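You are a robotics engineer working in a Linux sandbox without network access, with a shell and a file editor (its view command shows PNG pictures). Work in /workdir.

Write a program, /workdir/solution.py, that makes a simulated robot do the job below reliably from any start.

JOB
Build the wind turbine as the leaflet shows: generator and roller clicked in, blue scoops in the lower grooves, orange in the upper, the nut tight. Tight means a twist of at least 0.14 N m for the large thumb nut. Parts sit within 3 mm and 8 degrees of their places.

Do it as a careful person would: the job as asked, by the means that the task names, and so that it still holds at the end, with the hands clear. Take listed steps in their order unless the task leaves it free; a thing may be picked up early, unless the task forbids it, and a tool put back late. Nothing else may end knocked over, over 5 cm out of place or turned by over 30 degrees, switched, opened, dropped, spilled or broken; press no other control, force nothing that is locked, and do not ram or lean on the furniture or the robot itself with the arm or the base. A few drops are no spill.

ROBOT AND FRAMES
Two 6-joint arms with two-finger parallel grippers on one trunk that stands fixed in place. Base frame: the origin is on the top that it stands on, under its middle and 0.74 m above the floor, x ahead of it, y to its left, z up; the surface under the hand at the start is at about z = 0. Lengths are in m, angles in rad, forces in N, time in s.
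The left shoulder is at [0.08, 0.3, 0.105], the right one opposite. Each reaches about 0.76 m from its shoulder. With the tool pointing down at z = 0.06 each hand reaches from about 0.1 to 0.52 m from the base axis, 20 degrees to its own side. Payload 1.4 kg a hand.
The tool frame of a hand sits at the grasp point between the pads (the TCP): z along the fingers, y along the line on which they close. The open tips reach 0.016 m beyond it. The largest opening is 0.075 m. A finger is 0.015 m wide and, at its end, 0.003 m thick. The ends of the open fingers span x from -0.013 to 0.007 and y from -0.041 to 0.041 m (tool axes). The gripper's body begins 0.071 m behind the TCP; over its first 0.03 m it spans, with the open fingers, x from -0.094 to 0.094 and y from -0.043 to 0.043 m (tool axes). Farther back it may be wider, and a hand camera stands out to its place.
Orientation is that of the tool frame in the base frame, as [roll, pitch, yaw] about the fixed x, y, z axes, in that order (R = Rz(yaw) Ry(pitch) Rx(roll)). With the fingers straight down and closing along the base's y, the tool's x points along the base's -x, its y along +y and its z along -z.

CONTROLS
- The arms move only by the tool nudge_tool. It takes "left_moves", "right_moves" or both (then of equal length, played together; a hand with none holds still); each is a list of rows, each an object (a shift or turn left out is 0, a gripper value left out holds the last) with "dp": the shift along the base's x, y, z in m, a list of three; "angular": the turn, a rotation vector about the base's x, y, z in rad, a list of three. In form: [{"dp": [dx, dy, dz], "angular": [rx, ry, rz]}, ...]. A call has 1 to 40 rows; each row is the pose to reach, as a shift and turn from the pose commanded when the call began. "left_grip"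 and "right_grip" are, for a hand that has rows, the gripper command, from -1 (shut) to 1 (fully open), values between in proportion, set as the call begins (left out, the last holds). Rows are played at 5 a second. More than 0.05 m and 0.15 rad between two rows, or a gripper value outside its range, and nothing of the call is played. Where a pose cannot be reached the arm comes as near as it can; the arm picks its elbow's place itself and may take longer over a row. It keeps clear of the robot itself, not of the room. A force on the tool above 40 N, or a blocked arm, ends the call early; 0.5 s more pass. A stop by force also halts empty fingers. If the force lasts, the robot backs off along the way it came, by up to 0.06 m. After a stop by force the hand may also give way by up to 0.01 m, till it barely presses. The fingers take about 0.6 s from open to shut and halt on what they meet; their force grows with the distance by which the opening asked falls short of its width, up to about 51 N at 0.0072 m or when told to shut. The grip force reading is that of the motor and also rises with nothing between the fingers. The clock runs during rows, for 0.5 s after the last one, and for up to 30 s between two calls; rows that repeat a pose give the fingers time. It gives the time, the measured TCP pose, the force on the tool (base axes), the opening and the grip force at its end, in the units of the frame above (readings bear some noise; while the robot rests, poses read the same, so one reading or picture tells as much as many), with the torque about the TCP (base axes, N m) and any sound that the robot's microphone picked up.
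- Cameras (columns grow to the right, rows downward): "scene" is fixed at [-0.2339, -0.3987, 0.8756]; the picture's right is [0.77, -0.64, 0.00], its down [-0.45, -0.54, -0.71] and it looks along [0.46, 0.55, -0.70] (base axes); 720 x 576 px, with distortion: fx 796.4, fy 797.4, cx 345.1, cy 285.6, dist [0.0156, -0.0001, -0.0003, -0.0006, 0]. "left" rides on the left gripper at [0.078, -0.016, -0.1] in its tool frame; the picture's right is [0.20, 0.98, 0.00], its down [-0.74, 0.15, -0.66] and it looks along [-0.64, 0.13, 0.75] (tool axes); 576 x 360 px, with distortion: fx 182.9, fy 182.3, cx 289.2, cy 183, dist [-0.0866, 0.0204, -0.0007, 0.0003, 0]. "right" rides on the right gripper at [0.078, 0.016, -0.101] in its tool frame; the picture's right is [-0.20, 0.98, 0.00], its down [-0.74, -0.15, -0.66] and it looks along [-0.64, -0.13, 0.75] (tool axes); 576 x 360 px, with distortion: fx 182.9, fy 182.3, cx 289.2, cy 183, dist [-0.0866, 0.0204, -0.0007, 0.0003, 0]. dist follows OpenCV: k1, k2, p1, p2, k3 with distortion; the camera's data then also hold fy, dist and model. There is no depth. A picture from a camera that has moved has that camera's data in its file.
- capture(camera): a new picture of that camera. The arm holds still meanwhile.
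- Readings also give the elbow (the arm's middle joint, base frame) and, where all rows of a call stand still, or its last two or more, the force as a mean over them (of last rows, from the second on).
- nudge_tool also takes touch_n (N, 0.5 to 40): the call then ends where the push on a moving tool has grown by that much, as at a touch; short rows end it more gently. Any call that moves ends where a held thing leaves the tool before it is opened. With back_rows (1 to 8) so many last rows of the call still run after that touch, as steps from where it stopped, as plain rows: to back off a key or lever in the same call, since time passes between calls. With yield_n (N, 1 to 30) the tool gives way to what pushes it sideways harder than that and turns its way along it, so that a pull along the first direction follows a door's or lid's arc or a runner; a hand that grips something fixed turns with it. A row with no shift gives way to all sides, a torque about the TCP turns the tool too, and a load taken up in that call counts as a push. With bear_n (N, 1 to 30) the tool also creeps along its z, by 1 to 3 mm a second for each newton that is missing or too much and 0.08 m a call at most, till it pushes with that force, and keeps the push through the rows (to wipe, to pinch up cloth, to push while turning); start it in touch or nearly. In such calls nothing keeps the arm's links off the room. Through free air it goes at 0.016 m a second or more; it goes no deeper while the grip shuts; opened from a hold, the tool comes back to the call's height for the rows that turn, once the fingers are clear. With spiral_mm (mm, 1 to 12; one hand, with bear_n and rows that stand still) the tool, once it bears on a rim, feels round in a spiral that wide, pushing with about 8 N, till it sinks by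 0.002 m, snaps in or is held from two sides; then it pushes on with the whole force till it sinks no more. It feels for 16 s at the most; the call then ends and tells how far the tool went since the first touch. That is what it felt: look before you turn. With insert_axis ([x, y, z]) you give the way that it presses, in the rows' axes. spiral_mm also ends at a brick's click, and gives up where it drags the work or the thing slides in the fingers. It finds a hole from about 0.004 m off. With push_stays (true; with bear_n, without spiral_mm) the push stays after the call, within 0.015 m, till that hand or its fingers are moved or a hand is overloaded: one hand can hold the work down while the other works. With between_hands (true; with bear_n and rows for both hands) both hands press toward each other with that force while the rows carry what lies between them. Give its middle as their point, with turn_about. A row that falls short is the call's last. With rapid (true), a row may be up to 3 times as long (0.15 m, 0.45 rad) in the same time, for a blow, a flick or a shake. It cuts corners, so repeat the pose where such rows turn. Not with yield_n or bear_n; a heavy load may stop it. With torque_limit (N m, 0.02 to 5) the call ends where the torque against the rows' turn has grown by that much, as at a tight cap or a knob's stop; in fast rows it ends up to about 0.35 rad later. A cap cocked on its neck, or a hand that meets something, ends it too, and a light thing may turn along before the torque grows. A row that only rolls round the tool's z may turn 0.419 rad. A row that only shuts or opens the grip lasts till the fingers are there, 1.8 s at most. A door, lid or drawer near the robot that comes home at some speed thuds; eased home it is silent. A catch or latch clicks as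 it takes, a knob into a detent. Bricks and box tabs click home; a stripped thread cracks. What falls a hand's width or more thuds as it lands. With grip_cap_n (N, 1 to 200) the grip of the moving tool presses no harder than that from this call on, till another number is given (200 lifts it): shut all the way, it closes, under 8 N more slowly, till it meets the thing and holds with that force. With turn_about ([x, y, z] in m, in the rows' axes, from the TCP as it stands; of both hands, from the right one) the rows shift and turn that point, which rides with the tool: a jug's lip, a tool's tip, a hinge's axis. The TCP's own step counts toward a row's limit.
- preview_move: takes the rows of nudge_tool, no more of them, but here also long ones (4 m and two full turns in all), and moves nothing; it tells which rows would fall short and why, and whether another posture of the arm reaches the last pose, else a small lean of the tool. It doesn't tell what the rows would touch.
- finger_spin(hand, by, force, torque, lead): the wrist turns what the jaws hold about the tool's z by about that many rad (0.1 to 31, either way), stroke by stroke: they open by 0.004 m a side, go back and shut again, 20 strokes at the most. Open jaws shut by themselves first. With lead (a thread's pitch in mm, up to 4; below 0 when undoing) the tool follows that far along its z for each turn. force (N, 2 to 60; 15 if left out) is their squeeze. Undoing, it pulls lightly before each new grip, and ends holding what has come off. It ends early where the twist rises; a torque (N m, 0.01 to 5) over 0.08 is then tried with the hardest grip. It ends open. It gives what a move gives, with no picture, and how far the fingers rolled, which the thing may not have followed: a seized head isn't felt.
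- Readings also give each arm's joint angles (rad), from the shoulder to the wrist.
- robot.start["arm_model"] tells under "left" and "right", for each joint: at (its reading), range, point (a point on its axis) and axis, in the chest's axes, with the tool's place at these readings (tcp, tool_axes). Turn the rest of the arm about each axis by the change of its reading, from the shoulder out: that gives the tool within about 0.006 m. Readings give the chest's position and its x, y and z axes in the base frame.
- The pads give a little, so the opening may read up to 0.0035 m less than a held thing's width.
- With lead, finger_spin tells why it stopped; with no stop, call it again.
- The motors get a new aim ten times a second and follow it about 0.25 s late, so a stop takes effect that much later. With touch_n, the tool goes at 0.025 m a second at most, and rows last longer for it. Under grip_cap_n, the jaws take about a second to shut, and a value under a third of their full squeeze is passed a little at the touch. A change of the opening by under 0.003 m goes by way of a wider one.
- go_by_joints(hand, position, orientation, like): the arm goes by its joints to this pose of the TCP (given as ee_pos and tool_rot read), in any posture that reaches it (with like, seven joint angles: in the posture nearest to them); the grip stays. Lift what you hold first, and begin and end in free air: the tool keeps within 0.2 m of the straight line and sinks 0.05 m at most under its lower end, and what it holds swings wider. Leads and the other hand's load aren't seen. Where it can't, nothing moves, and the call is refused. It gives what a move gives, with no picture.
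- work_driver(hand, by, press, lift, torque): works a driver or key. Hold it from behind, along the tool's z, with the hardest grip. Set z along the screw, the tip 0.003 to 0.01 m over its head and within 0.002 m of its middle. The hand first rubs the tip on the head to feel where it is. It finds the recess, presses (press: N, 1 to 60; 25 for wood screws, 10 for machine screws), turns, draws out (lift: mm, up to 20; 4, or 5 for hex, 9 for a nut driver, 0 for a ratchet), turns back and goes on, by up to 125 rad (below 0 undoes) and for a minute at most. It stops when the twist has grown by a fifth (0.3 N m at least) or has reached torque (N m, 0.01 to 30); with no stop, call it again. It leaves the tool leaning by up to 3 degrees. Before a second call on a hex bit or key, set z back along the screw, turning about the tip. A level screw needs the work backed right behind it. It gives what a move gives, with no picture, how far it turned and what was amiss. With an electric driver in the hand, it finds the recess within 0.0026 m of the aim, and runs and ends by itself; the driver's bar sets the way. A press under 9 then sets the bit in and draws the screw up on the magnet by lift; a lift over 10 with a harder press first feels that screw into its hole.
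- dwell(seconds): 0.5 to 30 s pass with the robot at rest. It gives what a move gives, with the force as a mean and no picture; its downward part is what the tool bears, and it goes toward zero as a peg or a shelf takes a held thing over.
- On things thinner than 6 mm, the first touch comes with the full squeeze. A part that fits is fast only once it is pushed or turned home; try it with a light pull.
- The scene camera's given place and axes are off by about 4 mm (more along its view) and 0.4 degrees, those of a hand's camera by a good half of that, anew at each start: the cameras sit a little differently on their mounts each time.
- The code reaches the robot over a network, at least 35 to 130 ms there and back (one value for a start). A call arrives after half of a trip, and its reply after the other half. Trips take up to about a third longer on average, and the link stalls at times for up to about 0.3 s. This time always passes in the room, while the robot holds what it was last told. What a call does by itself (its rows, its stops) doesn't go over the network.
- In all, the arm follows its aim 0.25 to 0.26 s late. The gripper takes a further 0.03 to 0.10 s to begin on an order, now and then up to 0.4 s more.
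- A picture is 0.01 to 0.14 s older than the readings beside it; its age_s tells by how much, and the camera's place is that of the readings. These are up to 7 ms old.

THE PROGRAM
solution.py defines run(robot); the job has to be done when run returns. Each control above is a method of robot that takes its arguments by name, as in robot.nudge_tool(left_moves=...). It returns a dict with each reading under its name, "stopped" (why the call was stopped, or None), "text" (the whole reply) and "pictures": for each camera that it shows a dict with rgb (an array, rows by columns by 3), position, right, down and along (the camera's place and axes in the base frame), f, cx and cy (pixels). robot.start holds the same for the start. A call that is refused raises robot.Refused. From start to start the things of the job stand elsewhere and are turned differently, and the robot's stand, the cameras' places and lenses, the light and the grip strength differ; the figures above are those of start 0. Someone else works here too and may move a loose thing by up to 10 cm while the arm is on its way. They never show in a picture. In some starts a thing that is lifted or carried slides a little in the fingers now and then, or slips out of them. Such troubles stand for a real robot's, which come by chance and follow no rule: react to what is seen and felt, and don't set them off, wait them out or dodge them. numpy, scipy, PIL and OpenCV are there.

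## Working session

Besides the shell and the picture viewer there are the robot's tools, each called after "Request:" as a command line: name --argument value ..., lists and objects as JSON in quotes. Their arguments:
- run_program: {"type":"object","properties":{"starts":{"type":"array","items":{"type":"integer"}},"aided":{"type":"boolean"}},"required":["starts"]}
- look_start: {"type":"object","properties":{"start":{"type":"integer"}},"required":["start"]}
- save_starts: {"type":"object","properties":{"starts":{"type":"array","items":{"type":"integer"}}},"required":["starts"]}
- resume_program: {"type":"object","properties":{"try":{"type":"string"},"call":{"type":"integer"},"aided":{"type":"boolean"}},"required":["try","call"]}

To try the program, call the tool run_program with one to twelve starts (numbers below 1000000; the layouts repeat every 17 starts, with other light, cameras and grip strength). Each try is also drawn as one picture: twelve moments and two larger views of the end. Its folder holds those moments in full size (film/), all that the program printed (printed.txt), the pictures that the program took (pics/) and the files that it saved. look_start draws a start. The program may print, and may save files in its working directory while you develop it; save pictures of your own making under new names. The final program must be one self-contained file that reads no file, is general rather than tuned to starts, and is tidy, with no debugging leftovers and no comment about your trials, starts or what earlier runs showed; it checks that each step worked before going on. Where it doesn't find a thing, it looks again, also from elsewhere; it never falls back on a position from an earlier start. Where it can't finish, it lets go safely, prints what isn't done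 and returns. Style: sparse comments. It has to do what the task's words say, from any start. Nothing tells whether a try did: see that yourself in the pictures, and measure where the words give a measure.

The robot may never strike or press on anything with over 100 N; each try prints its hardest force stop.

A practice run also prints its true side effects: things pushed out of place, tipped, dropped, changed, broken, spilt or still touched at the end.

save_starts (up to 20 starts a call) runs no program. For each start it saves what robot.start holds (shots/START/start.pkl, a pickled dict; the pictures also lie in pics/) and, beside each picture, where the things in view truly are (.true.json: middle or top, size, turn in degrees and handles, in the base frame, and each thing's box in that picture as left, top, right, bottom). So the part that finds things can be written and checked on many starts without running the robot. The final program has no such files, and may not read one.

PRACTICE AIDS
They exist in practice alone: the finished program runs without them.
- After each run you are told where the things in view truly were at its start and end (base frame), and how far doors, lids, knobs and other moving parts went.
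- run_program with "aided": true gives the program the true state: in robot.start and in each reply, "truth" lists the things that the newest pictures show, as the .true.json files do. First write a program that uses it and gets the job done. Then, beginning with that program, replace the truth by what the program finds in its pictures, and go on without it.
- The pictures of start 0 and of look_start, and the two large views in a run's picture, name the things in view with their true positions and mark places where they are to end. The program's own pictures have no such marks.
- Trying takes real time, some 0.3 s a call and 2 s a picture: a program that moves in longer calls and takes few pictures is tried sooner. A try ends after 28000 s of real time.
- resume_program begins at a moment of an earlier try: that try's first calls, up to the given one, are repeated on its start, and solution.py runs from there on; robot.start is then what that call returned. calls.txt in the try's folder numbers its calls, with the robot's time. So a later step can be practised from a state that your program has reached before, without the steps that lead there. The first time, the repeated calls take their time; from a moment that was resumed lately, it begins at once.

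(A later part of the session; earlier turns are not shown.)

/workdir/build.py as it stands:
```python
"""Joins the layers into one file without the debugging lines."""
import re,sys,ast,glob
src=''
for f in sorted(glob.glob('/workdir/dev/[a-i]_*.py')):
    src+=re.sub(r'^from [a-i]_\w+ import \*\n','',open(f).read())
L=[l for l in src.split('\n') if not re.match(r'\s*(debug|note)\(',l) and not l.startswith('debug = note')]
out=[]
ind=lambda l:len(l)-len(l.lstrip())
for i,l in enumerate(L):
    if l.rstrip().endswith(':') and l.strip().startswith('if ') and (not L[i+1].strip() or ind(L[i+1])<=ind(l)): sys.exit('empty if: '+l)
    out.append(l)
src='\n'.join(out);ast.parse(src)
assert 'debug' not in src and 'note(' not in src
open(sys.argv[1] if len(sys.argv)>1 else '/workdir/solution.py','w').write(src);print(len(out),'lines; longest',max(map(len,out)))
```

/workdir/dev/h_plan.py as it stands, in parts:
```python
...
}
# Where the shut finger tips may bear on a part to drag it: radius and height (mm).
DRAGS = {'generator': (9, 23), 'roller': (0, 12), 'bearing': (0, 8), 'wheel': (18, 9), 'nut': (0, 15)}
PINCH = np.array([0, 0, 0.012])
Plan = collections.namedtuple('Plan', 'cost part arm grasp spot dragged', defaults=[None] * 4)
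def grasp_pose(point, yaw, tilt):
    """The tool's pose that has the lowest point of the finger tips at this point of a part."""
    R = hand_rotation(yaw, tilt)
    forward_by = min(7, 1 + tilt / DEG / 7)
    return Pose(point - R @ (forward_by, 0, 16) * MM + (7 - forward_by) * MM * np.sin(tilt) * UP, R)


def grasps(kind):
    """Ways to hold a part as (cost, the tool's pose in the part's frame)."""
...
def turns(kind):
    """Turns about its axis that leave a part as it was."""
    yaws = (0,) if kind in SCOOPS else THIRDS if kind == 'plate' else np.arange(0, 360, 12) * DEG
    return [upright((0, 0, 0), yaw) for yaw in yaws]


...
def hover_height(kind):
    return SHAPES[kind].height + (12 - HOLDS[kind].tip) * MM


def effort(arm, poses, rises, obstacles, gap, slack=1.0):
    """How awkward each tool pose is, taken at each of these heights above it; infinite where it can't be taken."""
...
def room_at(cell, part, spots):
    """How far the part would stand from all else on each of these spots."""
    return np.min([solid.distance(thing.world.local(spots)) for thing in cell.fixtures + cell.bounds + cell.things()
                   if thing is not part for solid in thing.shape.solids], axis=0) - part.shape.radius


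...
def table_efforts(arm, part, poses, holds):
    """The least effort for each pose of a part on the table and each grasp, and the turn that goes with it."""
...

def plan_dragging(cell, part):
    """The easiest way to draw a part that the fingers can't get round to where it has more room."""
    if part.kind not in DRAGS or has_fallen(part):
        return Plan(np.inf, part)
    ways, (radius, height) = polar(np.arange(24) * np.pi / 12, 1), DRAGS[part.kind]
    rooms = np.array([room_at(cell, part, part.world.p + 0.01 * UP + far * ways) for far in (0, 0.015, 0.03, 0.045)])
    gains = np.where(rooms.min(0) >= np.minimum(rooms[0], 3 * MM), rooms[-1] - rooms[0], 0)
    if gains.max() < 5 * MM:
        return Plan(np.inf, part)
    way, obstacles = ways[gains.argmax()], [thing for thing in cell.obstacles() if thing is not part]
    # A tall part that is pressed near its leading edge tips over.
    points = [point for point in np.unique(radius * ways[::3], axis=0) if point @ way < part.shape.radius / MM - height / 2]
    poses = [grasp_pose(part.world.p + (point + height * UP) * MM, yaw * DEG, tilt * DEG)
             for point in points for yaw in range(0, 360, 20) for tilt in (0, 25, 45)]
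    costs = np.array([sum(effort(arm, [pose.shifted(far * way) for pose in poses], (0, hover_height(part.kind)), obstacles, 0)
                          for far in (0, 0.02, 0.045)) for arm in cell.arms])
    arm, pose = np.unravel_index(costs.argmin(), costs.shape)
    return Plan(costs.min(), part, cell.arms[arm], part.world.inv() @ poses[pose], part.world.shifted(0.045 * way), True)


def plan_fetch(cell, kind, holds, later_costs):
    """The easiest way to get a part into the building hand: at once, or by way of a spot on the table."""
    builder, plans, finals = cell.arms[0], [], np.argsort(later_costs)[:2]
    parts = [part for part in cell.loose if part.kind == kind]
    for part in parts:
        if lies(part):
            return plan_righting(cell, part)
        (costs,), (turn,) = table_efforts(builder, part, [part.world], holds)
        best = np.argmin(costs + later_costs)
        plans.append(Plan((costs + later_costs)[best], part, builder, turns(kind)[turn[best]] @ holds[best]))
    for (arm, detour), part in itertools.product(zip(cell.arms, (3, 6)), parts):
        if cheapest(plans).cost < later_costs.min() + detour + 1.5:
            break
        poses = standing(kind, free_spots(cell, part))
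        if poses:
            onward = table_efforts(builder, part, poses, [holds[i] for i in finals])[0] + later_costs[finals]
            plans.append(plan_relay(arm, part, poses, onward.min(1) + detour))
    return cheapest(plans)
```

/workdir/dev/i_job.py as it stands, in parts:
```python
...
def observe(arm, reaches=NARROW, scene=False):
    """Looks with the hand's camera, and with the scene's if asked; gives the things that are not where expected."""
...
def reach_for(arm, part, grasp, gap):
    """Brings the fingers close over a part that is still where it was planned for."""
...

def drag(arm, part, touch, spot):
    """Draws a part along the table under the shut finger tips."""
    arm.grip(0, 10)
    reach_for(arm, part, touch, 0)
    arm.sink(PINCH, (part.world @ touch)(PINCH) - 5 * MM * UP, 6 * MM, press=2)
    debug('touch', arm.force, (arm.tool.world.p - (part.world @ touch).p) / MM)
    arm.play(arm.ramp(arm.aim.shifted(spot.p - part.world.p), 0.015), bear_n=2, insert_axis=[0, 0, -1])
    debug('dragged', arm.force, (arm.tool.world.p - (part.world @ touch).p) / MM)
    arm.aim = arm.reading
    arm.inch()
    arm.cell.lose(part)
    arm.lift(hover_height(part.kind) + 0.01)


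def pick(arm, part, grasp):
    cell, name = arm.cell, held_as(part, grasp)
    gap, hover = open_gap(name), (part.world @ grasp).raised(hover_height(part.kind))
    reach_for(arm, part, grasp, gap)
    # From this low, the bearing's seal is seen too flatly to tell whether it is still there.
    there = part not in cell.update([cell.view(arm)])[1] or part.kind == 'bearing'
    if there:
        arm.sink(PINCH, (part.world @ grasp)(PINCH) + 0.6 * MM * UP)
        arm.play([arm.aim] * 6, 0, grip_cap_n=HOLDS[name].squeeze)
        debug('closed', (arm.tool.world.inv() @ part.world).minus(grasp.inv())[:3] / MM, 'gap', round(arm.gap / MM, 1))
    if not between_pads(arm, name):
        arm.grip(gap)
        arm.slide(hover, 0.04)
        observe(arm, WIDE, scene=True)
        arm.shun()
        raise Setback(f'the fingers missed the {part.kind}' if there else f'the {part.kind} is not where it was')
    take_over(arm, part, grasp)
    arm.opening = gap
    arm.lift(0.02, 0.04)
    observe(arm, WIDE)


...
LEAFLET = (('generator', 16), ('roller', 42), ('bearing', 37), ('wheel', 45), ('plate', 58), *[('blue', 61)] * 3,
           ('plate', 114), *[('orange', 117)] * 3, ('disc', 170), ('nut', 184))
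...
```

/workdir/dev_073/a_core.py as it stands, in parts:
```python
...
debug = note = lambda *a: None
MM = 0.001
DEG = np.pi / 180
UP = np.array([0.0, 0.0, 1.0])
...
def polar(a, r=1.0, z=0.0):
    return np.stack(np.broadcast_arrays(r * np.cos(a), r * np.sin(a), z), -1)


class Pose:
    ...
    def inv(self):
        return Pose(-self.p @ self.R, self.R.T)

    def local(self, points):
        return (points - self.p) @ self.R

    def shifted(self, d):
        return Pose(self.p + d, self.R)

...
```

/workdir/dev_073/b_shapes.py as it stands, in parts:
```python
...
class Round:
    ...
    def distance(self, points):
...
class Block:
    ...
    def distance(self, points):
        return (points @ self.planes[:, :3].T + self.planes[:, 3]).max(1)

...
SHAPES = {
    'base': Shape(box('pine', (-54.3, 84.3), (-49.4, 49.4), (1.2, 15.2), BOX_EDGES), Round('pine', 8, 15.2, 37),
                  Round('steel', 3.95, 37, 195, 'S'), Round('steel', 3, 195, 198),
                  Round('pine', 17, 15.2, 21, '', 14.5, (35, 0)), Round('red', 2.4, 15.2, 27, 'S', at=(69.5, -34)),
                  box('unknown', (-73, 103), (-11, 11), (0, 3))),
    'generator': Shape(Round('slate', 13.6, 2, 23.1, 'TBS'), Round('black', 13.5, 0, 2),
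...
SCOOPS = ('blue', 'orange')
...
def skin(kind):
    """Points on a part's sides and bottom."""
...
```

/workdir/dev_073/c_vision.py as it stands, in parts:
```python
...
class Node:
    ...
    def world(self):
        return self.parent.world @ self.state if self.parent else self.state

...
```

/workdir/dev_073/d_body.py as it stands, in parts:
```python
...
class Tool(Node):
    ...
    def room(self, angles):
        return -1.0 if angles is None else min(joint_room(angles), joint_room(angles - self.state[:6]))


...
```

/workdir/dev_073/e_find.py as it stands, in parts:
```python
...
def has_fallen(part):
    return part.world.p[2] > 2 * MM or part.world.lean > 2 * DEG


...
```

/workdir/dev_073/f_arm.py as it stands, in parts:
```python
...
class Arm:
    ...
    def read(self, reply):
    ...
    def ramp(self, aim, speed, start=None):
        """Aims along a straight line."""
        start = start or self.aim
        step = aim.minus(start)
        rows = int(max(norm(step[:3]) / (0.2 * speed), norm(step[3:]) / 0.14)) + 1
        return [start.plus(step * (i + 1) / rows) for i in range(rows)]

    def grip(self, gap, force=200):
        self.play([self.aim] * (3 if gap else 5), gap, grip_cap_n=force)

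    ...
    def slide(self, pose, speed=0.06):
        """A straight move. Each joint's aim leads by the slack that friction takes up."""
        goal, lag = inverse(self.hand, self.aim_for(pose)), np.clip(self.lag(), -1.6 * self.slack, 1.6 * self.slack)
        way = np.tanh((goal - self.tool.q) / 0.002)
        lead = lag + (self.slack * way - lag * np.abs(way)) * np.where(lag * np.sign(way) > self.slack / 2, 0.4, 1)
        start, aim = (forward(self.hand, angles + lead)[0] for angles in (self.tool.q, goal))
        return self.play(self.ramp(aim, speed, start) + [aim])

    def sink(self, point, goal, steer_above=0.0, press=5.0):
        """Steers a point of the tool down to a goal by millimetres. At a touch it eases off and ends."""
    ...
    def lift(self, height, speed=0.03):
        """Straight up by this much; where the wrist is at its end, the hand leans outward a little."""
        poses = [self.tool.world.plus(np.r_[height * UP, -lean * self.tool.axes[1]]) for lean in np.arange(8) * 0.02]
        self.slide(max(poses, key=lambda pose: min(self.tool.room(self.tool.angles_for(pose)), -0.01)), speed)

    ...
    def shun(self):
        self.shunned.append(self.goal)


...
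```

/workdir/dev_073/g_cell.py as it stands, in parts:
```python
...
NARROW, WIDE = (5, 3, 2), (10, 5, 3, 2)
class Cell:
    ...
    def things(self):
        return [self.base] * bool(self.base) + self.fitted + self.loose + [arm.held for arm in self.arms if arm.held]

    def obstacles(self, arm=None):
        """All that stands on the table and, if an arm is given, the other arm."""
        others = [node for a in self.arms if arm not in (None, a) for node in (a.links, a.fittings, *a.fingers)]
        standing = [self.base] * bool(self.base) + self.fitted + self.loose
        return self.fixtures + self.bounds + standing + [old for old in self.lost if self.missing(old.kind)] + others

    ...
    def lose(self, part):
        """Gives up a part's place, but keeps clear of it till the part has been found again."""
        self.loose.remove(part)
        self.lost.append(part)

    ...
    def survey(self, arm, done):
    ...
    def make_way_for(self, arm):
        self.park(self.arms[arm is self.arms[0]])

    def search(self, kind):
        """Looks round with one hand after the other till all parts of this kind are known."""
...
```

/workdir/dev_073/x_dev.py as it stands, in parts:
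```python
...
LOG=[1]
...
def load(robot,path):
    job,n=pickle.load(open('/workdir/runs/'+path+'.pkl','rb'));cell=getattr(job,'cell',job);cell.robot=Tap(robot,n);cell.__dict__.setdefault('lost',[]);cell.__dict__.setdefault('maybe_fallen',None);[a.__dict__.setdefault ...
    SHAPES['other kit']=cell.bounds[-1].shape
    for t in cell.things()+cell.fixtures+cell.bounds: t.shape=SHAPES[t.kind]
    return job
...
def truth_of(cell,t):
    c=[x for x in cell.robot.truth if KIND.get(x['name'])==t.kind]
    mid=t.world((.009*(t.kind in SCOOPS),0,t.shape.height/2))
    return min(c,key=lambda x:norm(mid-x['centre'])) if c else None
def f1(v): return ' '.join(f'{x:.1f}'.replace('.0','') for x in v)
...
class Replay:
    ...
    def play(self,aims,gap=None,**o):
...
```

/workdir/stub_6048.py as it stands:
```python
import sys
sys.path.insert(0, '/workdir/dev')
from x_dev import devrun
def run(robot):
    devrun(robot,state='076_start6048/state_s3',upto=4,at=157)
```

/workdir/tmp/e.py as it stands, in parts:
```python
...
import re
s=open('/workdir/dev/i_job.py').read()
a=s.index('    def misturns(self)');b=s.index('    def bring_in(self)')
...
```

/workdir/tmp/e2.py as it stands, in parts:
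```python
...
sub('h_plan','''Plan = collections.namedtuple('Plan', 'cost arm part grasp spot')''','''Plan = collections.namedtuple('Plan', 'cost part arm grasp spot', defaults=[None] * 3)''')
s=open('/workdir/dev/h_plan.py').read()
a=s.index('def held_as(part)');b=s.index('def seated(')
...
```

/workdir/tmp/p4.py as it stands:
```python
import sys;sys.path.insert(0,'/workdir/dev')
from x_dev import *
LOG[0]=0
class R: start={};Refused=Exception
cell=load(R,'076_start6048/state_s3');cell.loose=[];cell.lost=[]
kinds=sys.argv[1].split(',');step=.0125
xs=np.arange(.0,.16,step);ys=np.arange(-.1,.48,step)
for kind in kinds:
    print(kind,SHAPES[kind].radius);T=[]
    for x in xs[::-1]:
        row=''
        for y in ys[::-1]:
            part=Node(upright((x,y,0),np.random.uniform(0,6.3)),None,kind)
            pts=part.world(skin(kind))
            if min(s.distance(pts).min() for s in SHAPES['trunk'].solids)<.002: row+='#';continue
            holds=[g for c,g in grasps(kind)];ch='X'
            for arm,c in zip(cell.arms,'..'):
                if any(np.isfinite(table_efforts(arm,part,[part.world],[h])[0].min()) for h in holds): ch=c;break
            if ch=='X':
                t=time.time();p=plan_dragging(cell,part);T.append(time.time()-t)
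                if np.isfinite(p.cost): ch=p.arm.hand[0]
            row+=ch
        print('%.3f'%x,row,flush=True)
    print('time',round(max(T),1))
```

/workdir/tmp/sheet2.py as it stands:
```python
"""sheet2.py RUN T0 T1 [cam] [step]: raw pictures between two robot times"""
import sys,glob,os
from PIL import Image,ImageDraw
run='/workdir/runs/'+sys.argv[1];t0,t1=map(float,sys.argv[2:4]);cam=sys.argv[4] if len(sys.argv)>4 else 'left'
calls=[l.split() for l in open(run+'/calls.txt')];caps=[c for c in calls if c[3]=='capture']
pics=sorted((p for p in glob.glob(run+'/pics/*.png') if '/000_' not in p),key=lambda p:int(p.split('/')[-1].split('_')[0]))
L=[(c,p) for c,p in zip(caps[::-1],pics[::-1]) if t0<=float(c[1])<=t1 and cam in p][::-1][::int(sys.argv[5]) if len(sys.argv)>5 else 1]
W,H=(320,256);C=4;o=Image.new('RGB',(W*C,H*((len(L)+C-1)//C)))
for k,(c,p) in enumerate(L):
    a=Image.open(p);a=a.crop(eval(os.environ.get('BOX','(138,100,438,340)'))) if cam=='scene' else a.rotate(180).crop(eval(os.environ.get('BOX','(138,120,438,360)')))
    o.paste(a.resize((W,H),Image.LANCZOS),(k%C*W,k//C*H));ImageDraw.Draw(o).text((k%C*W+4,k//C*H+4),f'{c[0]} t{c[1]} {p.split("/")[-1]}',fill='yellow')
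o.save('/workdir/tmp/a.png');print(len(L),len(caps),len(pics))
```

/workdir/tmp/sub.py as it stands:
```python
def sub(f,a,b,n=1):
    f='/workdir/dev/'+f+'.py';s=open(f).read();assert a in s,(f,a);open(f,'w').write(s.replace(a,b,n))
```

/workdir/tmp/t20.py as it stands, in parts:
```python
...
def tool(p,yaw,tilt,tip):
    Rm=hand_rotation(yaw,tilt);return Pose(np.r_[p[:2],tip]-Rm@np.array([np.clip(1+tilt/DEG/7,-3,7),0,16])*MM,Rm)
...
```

```bash
cd /workdir && grep -v "in reach\|sink\|^touch" runs/080*/v.txt | cut -c1-120 | tail -32; python3 tmp/sheet2.py 080_start6048 220 262 right 1
```

```text
plan wheel 1.6 right [134. 282.] tilt 45 arc 49 spot [178. 294.  -0.]
dragged [ -4.5 -12.3   4.4] [ 34.78  16.68 -12.22]
  [562] found wheel [133. 284.  -0.] (3.1 -2.5 -0.5)
plan wheel 1.6 right [133. 284.] tilt 45 arc 49 spot [177. 295.  -0.]
dragged [ -5.9 -12.5   4.7] [ 33.64  15.86 -12.26]
  [583] found wheel [135. 289.  -0.] (3 -2.4 -0.5)
plan wheel 1.6 right [135. 289.] tilt 45 arc 49 spot [178. 300.  -0.]
dragged [ -6.4 -12.4   3.4] [ 30.82  15.84 -12.66]
  [608] found wheel [135. 291.  -0.] (3.2 -2.6 -0.5)
plan wheel 1.6 right [135. 291.] tilt 45 arc 49 spot [179. 303.  -0.]
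dragged [ -5.6 -12.1   4.9] [ 35.15  15.74 -12.38]
  [631] found wheel [137. 295.  -0.] (3.7 -2.6 -0.5)
plan wheel 1.7 right [137. 295.] tilt 45 arc 49 spot [180. 307.  -0.]
dragged [ -6.7 -12.    3.5] [ 34.4   13.39 -12.51]
  [664] found wheel [137. 300.  -0.] (4.1 -2.3 -0.5)
plan wheel 1.7 right [137. 300.] tilt 45 arc 51 spot [181. 311.  -0.]
  [670 t775.5] right hand would fall short: row 1 (row 1: the arm would meet the other arm; short by 0.017 m and 0.0 rad
Trying again: the wheel is too near the robot for this grasp.
plan wheel 3.1 left [136. 300.] tilt 0 arc 83 spot [181. 300.  -0.]
dragged [-4.7  2.   6.2] [30.31 -3.2   0.92]
  [691] found wheel [165. 297.   0.] (2.7 -2.4 -0.5)
plan wheel 6.7 left [165. 297.] tilt 0 arc -48 spot [289. 461.   0.]
closed [ 0.2   0.43 -0.33] gap 54.8
plan wheel 1.3 left [290. 461.] tilt 45 arc 120 spot None
closed [-0.1   0.44 -0.37] gap 54.8
[743] wheel lined off -0.1 0.4 161.1 | err 0.9 0.4 -0.4 | foot 206 tilt 0 (0.3) | F 0 -0.1 -3.4
[763] wheel entered off 0.4 -0.9 143.5 | err 0.4 -0.9 -0 | foot 189 tilt 0 (0.4) | F 2.4 -0.8 2.9
[764] wheel lowered off 0.8 0.4 52.3 | err 0.8 0.4 -0.2 | foot 98 tilt 0 (0.3) | F 0.4 0.2 3.1
let go wheel False [ 0.08  0.05  0.05 -0.01 -0.05  0.  ]
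[768] done wheel est 0 -0.1 45 lean 0 0.1 | err 0 -0.1 0.5 | z 45 58 yaw -12.0 tilt 0
SAVED s4 at call 768 t891.9
real 597 clicks 2
3 157 117
```

View /workdir/tmp/a.png

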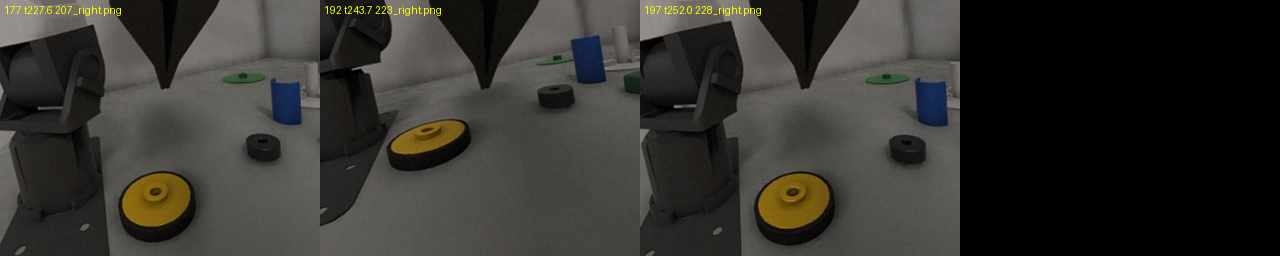

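```bash
cd /workdir && grep SAVED runs/076_start6048/v.txt && cat > tmp/e10.py <<'E'
from sub import sub
sub('i_job','''    arm.play(arm.ramp(arm.aim.shifted(spot.p - part.world.p), 0.015), bear_n=2, insert_axis=[0, 0, -1])
''','''    arm.play([arm.aim] * 10 + arm.ramp(arm.aim.shifted(spot.p - part.world.p), 0.015), bear_n=3, insert_axis=[0, 0, -1])
''')
E
PYTHONPATH=tmp python3 tmp/e10.py && cat > solution.py <<'E'
import sys
sys.path.insert(0, '/workdir/dev')
from x_dev import *
import contextlib
def run(robot):
    cell=load(robot,'076_start6048/state_s0');R=[]
    with open('v.txt','w') as f,contextlib.redirect_stdout(f):
        arm=cell.arms[1];cell.make_way_for(arm);cell.survey(arm,lambda:arm.surveys>=2)
        for kind,pt,yaw,tilt,way in [('generator',(0,-9),70,45,0),('generator',(9,0),70,25,180),('nut',(0,0),75,45,-100),('nut',(0,0),75,25,170),('roller',(0,0),40,45,-50),('roller',(0,0),40,25,-140),('bearing',(0,0),45,45,-45),('bearing',(0,0),45,25,135),('wheel',(0,0),80,45,0)]:
            try:
                cell.search(kind);part=[p for p in cell.loose if p.kind==kind][0];p0=part.world.p
                touch=part.world.inv()@grasp_pose(p0+np.r_[pt,DRAGS[kind][1]]*MM,yaw*DEG,tilt*DEG)
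                drag(arm,part,touch,part.world.shifted(polar(way*DEG,.04)));observe(arm,WIDE,scene=True)
                x=truth_of(cell,part);R.append(f'{kind} {tilt} {way} moved {f1((np.array(x["centre"])-p0)[:2]*1e3)} tilt {x["tilt"]}')
            except Setback as e: R.append(f'{kind} {e}')
    print(*R,sep='\n')
E
cp solution.py stub_drag.py
```

```text
SAVED s0 at call 17 t29.7
SAVED s1 at call 70 t95.8
SAVED s2 at call 113 t139.1
SAVED s3 at call 154 t184.3
SAVED s4 at call 232 t267.8
```

Request:
resume_program --try "076_start6048" --call 17 --aided true

```text
start 6048: the program ran to its end; ended at 246 s after 171 calls; force stops 0; side effects: none; picture: runs/081_start6048/film.png
truly, at the start (base frame, m): ball bearing middle [0.393, 0.048, 0.004], turned -120.0 degrees; drive wheel middle [0.162, 0.321, 0.007], turned 36.0 degrees; rotor plate middle [0.416, 0.316, 0.028], turned -100.0 degrees; blue scoop middle [0.12, -0.093, 0.026], turned -34.0 degrees; blue scoop middle [0.315, 0.289, 0.026], turned 88.0 degrees; blue scoop middle [0.397, -0.071, 0.026], turned 16.0 degrees; rotor plate middle [0.463, 0.159, 0.028], turned 149.0 degrees; orange scoop middle [0.493, -0.142, 0.026], turned 133.0 degrees; orange scoop middle [0.249, -0.022, 0.026], turned 80.0 degrees; orange scoop middle [0.311, 0.003, 0.026], turned -64.0 degrees; rotor disc middle [0.45, 0.509, 0.007], turned -24.0 degrees; generator middle [0.221, 0.129, 0.018], turned 176.0 degrees; drive roller middle [0.338, -0.074, 0.006], turned -144.0 degrees; large thumb nut middle [0.241, 0.251, 0.008], turned -105.0 degrees; axle keeper middle [0.395, -0.32, 0.005], turned -90.0 degrees; axle keeper middle [0.395, -0.26, 0.005], turned -90.0 degrees
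truly, at the end (base frame, m): ball bearing middle [0.41, 0.06, 0.004], turned -122.0 degrees; drive wheel middle [0.162, 0.321, 0.007], turned 36.0 degrees; rotor plate middle [0.416, 0.316, 0.028], turned -100.0 degrees; blue scoop middle [0.12, -0.093, 0.026], turned -34.0 degrees; blue scoop middle [0.315, 0.289, 0.026], turned 88.0 degrees; blue scoop middle [0.397, -0.071, 0.026], turned 16.0 degrees; rotor plate middle [0.463, 0.159, 0.028], turned 149.0 degrees; orange scoop middle [0.493, -0.142, 0.026], turned 133.0 degrees; orange scoop middle [0.249, -0.022, 0.026], turned 80.0 degrees; orange scoop middle [0.311, 0.003, 0.026], turned -64.0 degrees; rotor disc middle [0.45, 0.509, 0.007], turned -24.0 degrees; generator middle [0.242, 0.166, 0.018], turned 180.0 degrees; drive roller middle [0.332, -0.076, 0.006], turned -144.0 degrees; large thumb nut middle [0.242, 0.252, 0.008], turned -108.0 degrees
generator 45 0 moved 42 33.8 tilt 0
generator 25 180 moved -26.2 6.7 tilt 0
nut 45 -100 moved -1.1 4.3 tilt 0
nut a pose is out of reach
roller 45 -50 moved -7.5 2.4 tilt 0
roller 25 -140 moved -0.7 4.4 tilt 0
bearing 45 -45 moved 31.2 -10.1 tilt 0
bearing 25 135 moved -17.2 30.2 tilt 0
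wheel the wheel is too near the robot for this grasp
```

```bash
cd /workdir && cp tmp/built_073.py solution.py; grep "^dragged\|^touch" runs/081*/v.txt | paste - -
```

```text
touch [-0.1 -0.3  2.8] [ 0.65  0.01 -4.5 ]	dragged [ -8.7 -15.3  16.7] [ 36.18   0.62 -24.48]
touch [-1.6 -2.5  3.7] [0.21 0.63 0.78]	dragged [5.4 5.7 5.9] [-27.29   8.21   1.21]
touch [-4.1 -9.9  1.5] [ 1.13  2.99 -3.87]	dragged [1.3 9.1 4.7] [  1.28 -10.9   -5.49]
touch [-5.3 -2.3 -0.2] [4.36 2.7  0.15]	dragged [-12.1  -7.7  23.2] [ 24.98 -25.73 -15.6 ]
touch [-2.5 -2.3  4.1] [ 0.01  0.07 -0.48]	dragged [4.4 2.9 1.7] [-29.07 -24.37 -11.96]
touch [-5.  -4.8  0. ] [ 4.1   4.02 -2.87]	dragged [-6.8 -3.   4.3] [ 33.74 -15.79  -5.67]
touch [-6.3 -5.6  2.9] [ 0.52  1.01 -3.53]	dragged [5.  0.9 6.7] [-18.72  28.44  -4.24]
```

```bash
cd /workdir && cat > tmp/e11.py <<'E'
from sub import sub
import re
sub('h_plan','''# Where the shut finger tips may bear on a part to drag it: radius and height (mm).
DRAGS = {'generator': (9, 23), 'roller': (0, 12), 'bearing': (0, 8), 'wheel': (18, 9), 'nut': (0, 15)}
''','')
s=open('dev/h_plan.py').read();a=s.index('def plan_dragging');b=s.index('def plan_fetch')
open('dev/h_plan.py','w').write(s[:a]+'''def plan_dragging(cell, part):
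    """The easiest way to draw a part that the fingers can't get round by its bore to where it has more room."""
    ways, stages = polar(np.arange(24) * np.pi / 12, 1), np.linspace(0, 0.045, 4)
    rooms = np.array([room_at(cell, part, part.world.p + 0.01 * UP + far * ways) for far in stages])
    gains = np.where(rooms.min(0) >= np.minimum(rooms[0], 3 * MM), rooms[-1] - rooms[0], 0)
    if part.kind not in ('bearing', 'wheel', 'nut') or has_fallen(part) or gains.max() < 5 * MM:
        return Plan(np.inf, part)
    path = [part.world.shifted(far * ways[gains.argmax()]) for far in stages]
    hooks = [turn @ grasp_pose((part.shape.height - 3 * MM) * UP, 0, tilt * DEG)
             for turn in turns(part.kind) for tilt in (25, 35, 45)]
    setting = (0, hover_height(part.kind)), [thing for thing in cell.obstacles() if thing is not part], 0
    costs = np.array([sum(effort(arm, [pose @ hook for hook in hooks], *setting) for pose in path) for arm in cell.arms])
    arm, hook = np.unravel_index(costs.argmin(), costs.shape)
    return Plan(costs.min(), part, cell.arms[arm], hooks[hook], path[-1], True)


'''+s[b:])
s=open('dev/i_job.py').read();a=s.index('def drag');b=s.index('def pick')
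open('dev/i_job.py','w').write(s[:a]+'''def drag(arm, part, hook, spot):
    """Draws a part along the table with a corner of the shut finger tips in its bore. It is then sought anew."""
    arm.grip(0, 10)
    reach_for(arm, part, hook, 0)
    arm.sink(PINCH, (part.world @ hook)(PINCH), press=2)
    debug('touch', arm.force, (arm.tool.world.p - (part.world @ hook).p) / MM)
    for shift in np.linspace(part.world.p - spot.p, 0, 5)[1:]:
        arm.slide(spot.shifted(shift) @ hook, 0.015)
        debug('dragged', arm.force, (arm.tool.world.p - (part.world @ hook).p) / MM)
    arm.cell.lose(part)
    arm.shun()
    arm.lift(hover_height(part.kind) + 0.01)


'''+s[b:])
E
PYTHONPATH=tmp python3 tmp/e11.py && (timeout 560 python3 tmp/p4.py wheel,nut > tmp/m1.txt & timeout 560 python3 tmp/p4.py bearing > tmp/m2.txt; wait); paste tmp/m1.txt tmp/m2.txt | head -21; cat > solution.py <<'E'
import sys
sys.path.insert(0, '/workdir/dev')
from x_dev import *
import contextlib
def run(robot):
    cell=load(robot,'076_start6048/state_s0');R=[]
    with open('v.txt','w') as f,contextlib.redirect_stdout(f):
        arm=cell.arms[1];cell.make_way_for(arm);cell.survey(arm,lambda:arm.surveys>=2)
        for a,kind,yaw,tilt,way in [(1,'nut',75,45,-130),(1,'nut',75,45,180),(1,'bearing',45,45,-45),(1,'bearing',45,25,135),(0,'nut',-40,25,60),(0,'bearing',-40,35,200)]:
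            try:
                arm=cell.arms[a];cell.make_way_for(arm)
                cell.search(kind);part=[p for p in cell.loose if p.kind==kind][0];p0=part.world.p
                touch=part.world.inv()@grasp_pose(p0+(part.shape.height-.003)*UP,yaw*DEG,tilt*DEG)
                drag(arm,part,touch,part.world.shifted(polar(way*DEG,.04)));observe(arm,WIDE,scene=True)
                x=truth_of(cell,part);R.append(f'{kind} {tilt} {way} moved {f1((np.array(x["centre"])-p0)[:2]*1e3)} tilt {x["tilt"]}')
            except Setback as e: R.append(f'{kind} {e}')
    print(*R,sep='\n')
E
cp solution.py stub_drag.py
```

```text
wheel 0.027899999999999998	bearing 0.011
0.150 ..........XXrrrrr..............................	0.150 ...............................................
0.138 .........XXXrrrrrrr............................	0.138 .........XXXrrrrrr.............................
0.125 .....###################.......................	0.125 ........XXXXXXrrrrrr...........................
0.113 ....#####################......................	0.113 .....l#############X##X........................
0.100 ....#####################......................	0.100 ....l###################.......................
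0.088 ...l#####################......................	0.088 ...lX###################X......................
0.075 ...l#####################...........#####......	0.075 ...lX###################Xr.....................
0.062 ...l#####################.........#########....	0.062 ...XX###################Xr..........X###X......
0.050 ...l#####################r.......###########...	0.050 ...lX###################Xr.........#######.....
0.038 ....#####################........###########...	0.038 ....X###################Xr.......r#########r...
0.025 ....#####################.......#############..	0.025 ....X###################X.......lX#########Xr..
0.013 ....#####################.......#############..	0.013 .....X##################.........###########...
0.000 .....####################.......#############..	0.000 .......XXXXXXXXXXXXXXX...........###########...
time 0.3	time 0.5
nut 0.0145	
0.150 ...............................................	
0.138 ..........XXrrrrrrr............................	
0.125 .......XXXXXXrrrrrrr...........................	
0.113 ....ll#################........................	
0.100 ....l###################.......................	
```

Request:
resume_program --try "076_start6048" --call 17 --aided true

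```text
start 6048: the program ran to its end; ended at 212 s after 134 calls; force stops 0; side effects: none; picture: runs/082_start6048/film.png
truly, at the start (base frame, m): ball bearing middle [0.393, 0.048, 0.004], turned -120.0 degrees; drive wheel middle [0.162, 0.321, 0.007], turned 36.0 degrees; rotor plate middle [0.416, 0.316, 0.028], turned -100.0 degrees; blue scoop middle [0.12, -0.093, 0.026], turned -34.0 degrees; blue scoop middle [0.315, 0.289, 0.026], turned 88.0 degrees; blue scoop middle [0.397, -0.071, 0.026], turned 16.0 degrees; rotor plate middle [0.463, 0.159, 0.028], turned 149.0 degrees; orange scoop middle [0.493, -0.142, 0.026], turned 133.0 degrees; orange scoop middle [0.249, -0.022, 0.026], turned 80.0 degrees; orange scoop middle [0.311, 0.003, 0.026], turned -64.0 degrees; rotor disc middle [0.45, 0.509, 0.007], turned -24.0 degrees; generator middle [0.221, 0.129, 0.018], turned 176.0 degrees; drive roller middle [0.338, -0.074, 0.006], turned -144.0 degrees; large thumb nut middle [0.241, 0.251, 0.008], turned -105.0 degrees; axle keeper middle [0.395, -0.32, 0.005], turned -90.0 degrees; axle keeper middle [0.395, -0.26, 0.005], turned -90.0 degrees
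truly, at the end (base frame, m): ball bearing middle [0.335, 0.064, 0.004], turned -166.0 degrees; drive wheel middle [0.162, 0.321, 0.007], turned 36.0 degrees; rotor plate middle [0.416, 0.316, 0.028], turned -100.0 degrees; blue scoop middle [0.12, -0.093, 0.026], turned -34.0 degrees; blue scoop middle [0.315, 0.289, 0.026], turned 88.0 degrees; blue scoop middle [0.397, -0.071, 0.026], turned 16.0 degrees; rotor plate middle [0.463, 0.159, 0.028], turned 149.0 degrees; orange scoop middle [0.493, -0.142, 0.026], turned 133.0 degrees; orange scoop middle [0.249, -0.022, 0.026], turned 80.0 degrees; orange scoop middle [0.311, 0.003, 0.026], turned -64.0 degrees; generator middle [0.221, 0.129, 0.018], turned 176.0 degrees; drive roller middle [0.338, -0.074, 0.006], turned -144.0 degrees; large thumb nut middle [0.249, 0.335, 0.008], turned -103.0 degrees; bumper middle [0.395, -0.205, 0.007], turned -90.0 degrees; wheel axle middle [0.285, -0.23, 0.022], turned -90.0 degrees; solar battery middle [0.471, -0.218, 0.011], turned 90.0 degrees
nut 45 -130 moved 6.7 56.3 tilt 0
nut 45 180 moved -23.6 3 tilt 0
bearing 45 -45 moved -0.9 5.9 tilt 0
bearing 25 135 moved -26.9 29.9 tilt 0
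nut 25 60 moved 17.4 35.5 tilt 0
bearing 35 200 moved -36.2 -7.1 tilt 0
```

```bash
cd /workdir && cp tmp/built_073.py solution.py; grep "^dragged\|^touch" runs/082*/v.txt | head -10
```

```text
touch [0.2 1.5 2.6] [-0.7  -1.34 -2.33]
dragged [ 4.4 10.7 -0.9] [-5.67 -8.87 -2.67]
dragged [ 3.5  9.6 -1.4] [-12.48 -16.    -1.99]
dragged [ 4.4  8.5 -1.3] [-19.97 -23.84  -2.4 ]
dragged [ 3.1  8.5 -1.4] [-25.78 -31.88  -2.09]
touch [ 4.4 12.6  1.9] [ 1.05  3.45 -0.19]
dragged [ 5.6 11.5  1.8] [-7.87 -0.06 -0.03]
dragged [ 4.7 11.8  1.3] [-17.37   0.72   1.72]
dragged [5.1 8.1 1.1] [-27.63   2.28   2.87]
dragged [ 0.8 -3.9  0.9] [-35.52   0.47   2.96]
```

```bash
cd /workdir && cp stub_6048.py solution.py
```

```text
(no output)
```

Request:
resume_program --try "075_start6048" --call 157 --aided true

```text
start 6048: the program ran to its end; ended at 330 s after 87 calls; force stops 0; side effects: none; picture: runs/083_start6048/film.png
truly, at the start (base frame, m): ball bearing middle [0.393, 0.048, 0.004], turned -120.0 degrees; drive wheel middle [0.162, 0.321, 0.007], turned 36.0 degrees; rotor plate middle [0.416, 0.316, 0.028], turned -100.0 degrees; blue scoop middle [0.12, -0.093, 0.026], turned -34.0 degrees; blue scoop middle [0.315, 0.289, 0.026], turned 88.0 degrees; blue scoop middle [0.397, -0.071, 0.026], turned 16.0 degrees; rotor plate middle [0.463, 0.159, 0.028], turned 149.0 degrees; orange scoop middle [0.493, -0.142, 0.026], turned 133.0 degrees; orange scoop middle [0.249, -0.022, 0.026], turned 80.0 degrees; orange scoop middle [0.311, 0.003, 0.026], turned -64.0 degrees; rotor disc middle [0.45, 0.509, 0.007], turned -24.0 degrees; generator middle [0.221, 0.129, 0.018], turned 176.0 degrees; drive roller middle [0.338, -0.074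, 0.006], turned -144.0 degrees; large thumb nut middle [0.241, 0.251, 0.008], turned -105.0 degrees; axle keeper middle [0.395, -0.32, 0.005], turned -90.0 degrees; axle keeper middle [0.395, -0.26, 0.005], turned -90.0 degrees
truly, at the end (base frame, m): drive wheel middle [0.345, 0.175, 0.051], turned -27.0 degrees; rotor plate middle [0.416, 0.316, 0.028], turned -100.0 degrees; blue scoop middle [0.12, -0.093, 0.026], turned -34.0 degrees; blue scoop middle [0.315, 0.289, 0.026], turned 88.0 degrees; blue scoop middle [0.397, -0.071, 0.026], turned 16.0 degrees; rotor plate middle [0.463, 0.159, 0.028], turned 149.0 degrees; orange scoop middle [0.493, -0.142, 0.026], turned 133.0 degrees; orange scoop middle [0.249, -0.022, 0.026], turned 80.0 degrees; orange scoop middle [0.311, 0.003, 0.026], turned -64.0 degrees; rotor disc middle [0.45, 0.509, 0.007], turned -24.0 degrees; generator middle [0.345, 0.14, 0.034], turned 175.0 degrees; drive roller middle [0.345, 0.14, 0.048], turned 155.0 degrees; large thumb nut middle [0.241, 0.251, 0.008], turned -105.0 degrees; roof panel middle [0.485, -0.688, 0.014], turned -90.0 degrees; buggy chassis middle [0.455, -0.51, 0.028], turned -90.0 degrees; axle keeper middle [0.395, -0.32, 0.005], turned -90.0 degrees
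Trying again: the wheel is not where it was.
  [164 t196.2] left hand out of reach, approached as far as the arm can: row 17 (row 17: t
Trying again: the left arm stopped short.
  [166 t202.3] left hand out of reach, approached as far as the arm can: row 2 (row 2: the
Trying again: the left arm stopped short.
  [197 t270.6] left hand out of reach, approached as far as the arm can: row 30 (row 30: t
Trying again: the wheel is too near the robot for this grasp.
real 120 clicks 2
tries w
```

```bash
cd /workdir && cp tmp/built_073.py solution.py; grep -v "in reach\|sink\|^dragged\|out of reach" runs/083*/v.txt | cut -c1-120 | head -30
```

```text
plan wheel 6.3 left [166. 319.] tilt 0 arc -36 spot [289. 461.   0.]
  [162 t186.8] look (1393, 1476) 1.7s ODD wheel(33.8 73.5 -0.5)
  [162] found wheel [135. 243.   0.] (3.3 -1.7 -0.5)
Trying again: the wheel is not where it was.
plan wheel 7.6 left [135. 243.] tilt 0 arc -84 spot [178.  46.   0.]
Trying again: the left arm stopped short.
plan wheel 12.5 left [135. 243.] tilt 0 arc -84 spot [178.  46.   0.]
Trying again: the left arm stopped short.
plan wheel 2.1 right [135. 243.] tilt 45 arc -168 spot [174. 221.   0.]
  [169 t214.6] look (586, 600) 0.6s ODD blueNone
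  [173] found blue [402. -84.   0.] (2.7 -4 -0 -0.9)
plan wheel 2.1 right [135. 243.] tilt 45 arc -168 spot [174. 220.   0.]
touch [0.9 2.2 3.4] [-0.19  0.42 -0.19]
  [194] found wheel [173. 221.   0.] (1.6 -1.9 -0.5)
plan wheel 3.1 left [173. 221.] tilt 40 arc -12 spot None
  [201 t271.8] left hand would fall short: row 1 (row 1: the arm would meet the robot's body; short by 0.036 m and 0.14 
Trying again: the wheel is too near the robot for this grasp.
plan wheel 3.7 left [173. 221.] tilt 35 arc 132 spot None
closed [-0.34 -0.6   0.43] gap 54.8
[222] wheel lined off -0.4 0.2 160.5 | err 0.6 0.2 -0 | foot 206 tilt 0 (0.3) | F 2.5 -2.8 3.1
[238] wheel entered off 0.3 0 143.4 | err 0.3 -1 -0.1 | foot 189 tilt 0 (0.4) | F 3.1 -1.2 3.6
[239] wheel lowered off 0 -0.9 64.9 | err -0 -0.9 -0.6 | foot 110 tilt 0 (0.2) | F 2.8 0 1.8
let go wheel False [ 0.01  0.07 -0.02 -0.05  0.08 -0.  ]
[243] done wheel est 0.1 -0 45 lean 0 -0.1 | err 0.1 -0 0.5 | z 45 58 yaw -27.0 tilt 0
SAVED s4 at call 243 t323.8
real 120 clicks 2
```

```bash
cd /workdir && cat > tmp/e12.py <<'E'
from sub import sub
sub('i_job','''        if plan.dragged:
            drag(plan.arm, plan.part, plan.grasp, plan.spot)
            continue
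        plan.arm.stopover = plan.spot
        try:
''','''        plan.arm.stopover = plan.spot
        try:
            if plan.dragged:
                drag(plan.arm, plan.part, plan.grasp, plan.spot)
                continue
''')
sub('i_job','''    arm.grip(0, 10)
    reach_for(''','''    arm.grip(0)
    reach_for(''')
sub('h_plan','''    costs = np.array([sum(effort(arm, [pose @ hook for hook in hooks], *setting) for pose in path) for arm in cell.arms])
''','''    costs = np.sum([[effort(arm, [pose @ hook for hook in hooks], *setting) for arm in cell.arms] for pose in path], 0)
''')
E
PYTHONPATH=tmp python3 tmp/e12.py; cat > tmp/p5.py <<'E'
"""how often has a part no plan after it has been moved by 3..10 cm?"""
import sys,glob,collections;sys.path.insert(0,'/workdir/dev')
from x_dev import *
import h_plan
LOG[0]=0
class R: start={};Refused=Exception
rng=np.random.default_rng(int(sys.argv[1]));runs={}
for d in sorted(glob.glob('runs/0[67]*/state_s13.pkl')): runs[int(d.split('start')[1].split('/')[0])%17]=d.split('/')[1]
print(len(runs));N=0;C=collections.Counter();t0=time.time()
def wide(kind):
    for tilt in np.array([0,20,40,55])*DEG:
        for arc,side in itertools.product(np.array([-72,-60,60,72])*DEG,(-1,1)):
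            yaw=arc+side*np.pi/2
            yield grasp_pose((polar(arc,15.4,42)+polar(yaw,5.5*tilt-3.6))*MM,yaw,tilt)
def can(part,holds): return any(np.isfinite(table_efforts(arm,part,[part.world],[h])[0].min()) for arm in cell.arms for h in holds)
while time.time()-t0<400:
    run=runs[rng.choice(list(runs))];k=rng.integers(14);kind=LEAFLET[k][0]
    try: cell=load(R,f'{run}/state_s{k}')
    except FileNotFoundError: continue
    ps=[p for p in cell.loose if p.kind==kind];cell.lost=[]
    if not ps: continue
    part=ps[rng.integers(len(ps))];s0=part.state
    for _ in range(10):
        part.state=s0.shifted(polar(rng.uniform(0,6.29),rng.uniform(.04,.1)));pts=part.world(skin(kind))
        if min(s.distance(t.world.local(pts)).min() for t in cell.fixtures+cell.things() if t is not part for s in t.shape.solids)<.003: continue
        if cell.base.world.local(part.world.p)[0]>.34: continue
        SHAPES['other kit'].solids[0].clearings.append(cell.base.world.local(part.world.p)[:2])
        N+=1
        if can(part,[g for c,g in grasps(kind)]): continue
        near=min(((min(s.distance(t.world.local(pts)).min() for s in t.shape.solids),t.kind) for t in cell.fixtures+cell.things() if t is not part))
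        loose,cell.loose=cell.loose,[part]
        how='clear' if can(part,[g for c,g in grasps(kind)]) else 'drag' if np.isfinite(plan_dragging(cell,part).cost) else 'wide' if kind in SCOOPS and can(part,list(wide(kind))) else 'NONE'
        cell.loose=loose;C[how]+=1
        if how in('NONE','wide'): C[how,kind if kind not in SCOOPS else 'scoop',near[1]]+=1
print(N,*sorted(C.items(),key=str),sep='\n')
E
(timeout 560 python3 tmp/p5.py 1 > tmp/m1.txt 2>&1 & timeout 560 python3 tmp/p5.py 2 > tmp/m2.txt 2>&1; wait); paste tmp/m1.txt tmp/m2.txt
```

```text
17	17
16641	16582
('NONE', 119)	('NONE', 134)
('clear', 38)	('clear', 41)
('drag', 33)	('drag', 30)
('wide', 17)	('wide', 21)
(('NONE', 'bearing', 'trunk'), 3)	(('NONE', 'bearing', 'trunk'), 11)
(('NONE', 'disc', 'trunk'), 2)	(('NONE', 'disc', 'trunk'), 5)
(('NONE', 'generator', 'orange'), 3)	(('NONE', 'generator', 'orange'), 7)
(('NONE', 'generator', 'trunk'), 39)	(('NONE', 'generator', 'trunk'), 41)
(('NONE', 'nut', 'base'), 3)	(('NONE', 'nut', 'base'), 10)
(('NONE', 'nut', 'trunk'), 4)	(('NONE', 'nut', 'trunk'), 2)
(('NONE', 'roller', 'base'), 5)	(('NONE', 'roller', 'leaflets'), 2)
(('NONE', 'roller', 'leaflets'), 1)	(('NONE', 'roller', 'trunk'), 30)
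(('NONE', 'roller', 'trunk'), 32)	(('NONE', 'scoop', 'leaflets'), 10)
(('NONE', 'scoop', 'leaflets'), 9)	(('NONE', 'scoop', 'trunk'), 2)
(('NONE', 'scoop', 'trunk'), 2)	(('NONE', 'wheel', 'leaflets'), 12)
(('NONE', 'wheel', 'leaflets'), 7)	(('NONE', 'wheel', 'trunk'), 2)
(('NONE', 'wheel', 'trunk'), 9)	(('wide', 'scoop', 'base'), 2)
(('wide', 'scoop', 'base'), 2)	(('wide', 'scoop', 'leaflets'), 18)
(('wide', 'scoop', 'leaflets'), 15)	(('wide', 'scoop', 'trunk'), 1)
```

```bash
cd /workdir && python3 build.py && cp solution.py tmp/built_084.py && rm -rf dev_084 && cp -r dev dev_084 && wc -l solution.py && awk 'length>120' solution.py | wc -l; grep -n "debug\|note(\|open(\|pickle" solution.py; python3 -m pyflakes solution.py 2>&1 | head; python3 -c "import runpy;runpy.run_path('solution.py')" && diff tmp/built_073.py solution.py | grep '^>' | cut -c3-
```

```text
2225 lines; longest 120
2224 solution.py
0
python3.13: No module named pyflakes
Plan = collections.namedtuple('Plan', 'cost part arm grasp spot dragged', defaults=[None] * 4)
def room_at(cell, part, spots):
    """How far the part would stand from all else on each of these spots."""
    return np.min([solid.distance(thing.world.local(spots)) for thing in cell.fixtures + cell.bounds + cell.things()
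                   if thing is not part for solid in thing.shape.solids], axis=0) - part.shape.radius


def free_spots(cell, part, count=10):
    room = room_at(cell, part, spots)
    for spot, lean, yaw in itertools.product(free_spots(cell, part, 6), leans, np.arange(-6, 6) * np.pi / 6):
            spots = [s for s in free_spots(cell, other) if norm(s - middle) > other.shape.radius + 0.1]
def plan_dragging(cell, part):
    """The easiest way to draw a part that the fingers can't get round by its bore to where it has more room."""
    ways, stages = polar(np.arange(24) * np.pi / 12, 1), np.linspace(0, 0.045, 4)
    rooms = np.array([room_at(cell, part, part.world.p + 0.01 * UP + far * ways) for far in stages])
    gains = np.where(rooms.min(0) >= np.minimum(rooms[0], 3 * MM), rooms[-1] - rooms[0], 0)
    if part.kind not in ('bearing', 'wheel', 'nut') or has_fallen(part) or gains.max() < 5 * MM:
        return Plan(np.inf, part)
    path = [part.world.shifted(far * ways[gains.argmax()]) for far in stages]
    hooks = [turn @ grasp_pose((part.shape.height - 3 * MM) * UP, 0, tilt * DEG)
             for turn in turns(part.kind) for tilt in (25, 35, 45)]
    setting = (0, hover_height(part.kind)), [thing for thing in cell.obstacles() if thing is not part], 0
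    costs = np.sum([[effort(arm, [pose @ hook for hook in hooks], *setting) for arm in cell.arms] for pose in path], 0)
    arm, hook = np.unravel_index(costs.argmin(), costs.shape)
    return Plan(costs.min(), part, cell.arms[arm], hooks[hook], path[-1], True)


        poses = standing(kind, free_spots(cell, part))
def reach_for(arm, part, grasp, gap):
    """Brings the fingers close over a part that is still where it was planned for."""
    cell, planned, hover = arm.cell, part.world, (part.world @ grasp).raised(hover_height(part.kind))


def drag(arm, part, hook, spot):
    """Draws a part along the table with a corner of the shut finger tips in its bore. It is then sought anew."""
    arm.grip(0)
    reach_for(arm, part, hook, 0)
    arm.sink(PINCH, (part.world @ hook)(PINCH), press=2)
    for shift in np.linspace(part.world.p - spot.p, 0, 5)[1:]:
        arm.slide(spot.shifted(shift) @ hook, 0.015)
    arm.cell.lose(part)
    arm.shun()
    arm.lift(hover_height(part.kind) + 0.01)


def pick(arm, part, grasp):
    cell, name = arm.cell, held_as(part, grasp)
    gap, hover = open_gap(name), (part.world @ grasp).raised(hover_height(part.kind))
    reach_for(arm, part, grasp, gap)
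        poses = standing(part.kind, free_spots(cell, part))
        if np.isinf(plan.cost) or plan.arm.dislike(plan.part.world @ plan.grasp) > 7:
            plan = cheapest([plan, plan_clearing(cell, plan.part), plan_dragging(cell, plan.part)])
            if plan.dragged:
                drag(plan.arm, plan.part, plan.grasp, plan.spot)
                continue
```

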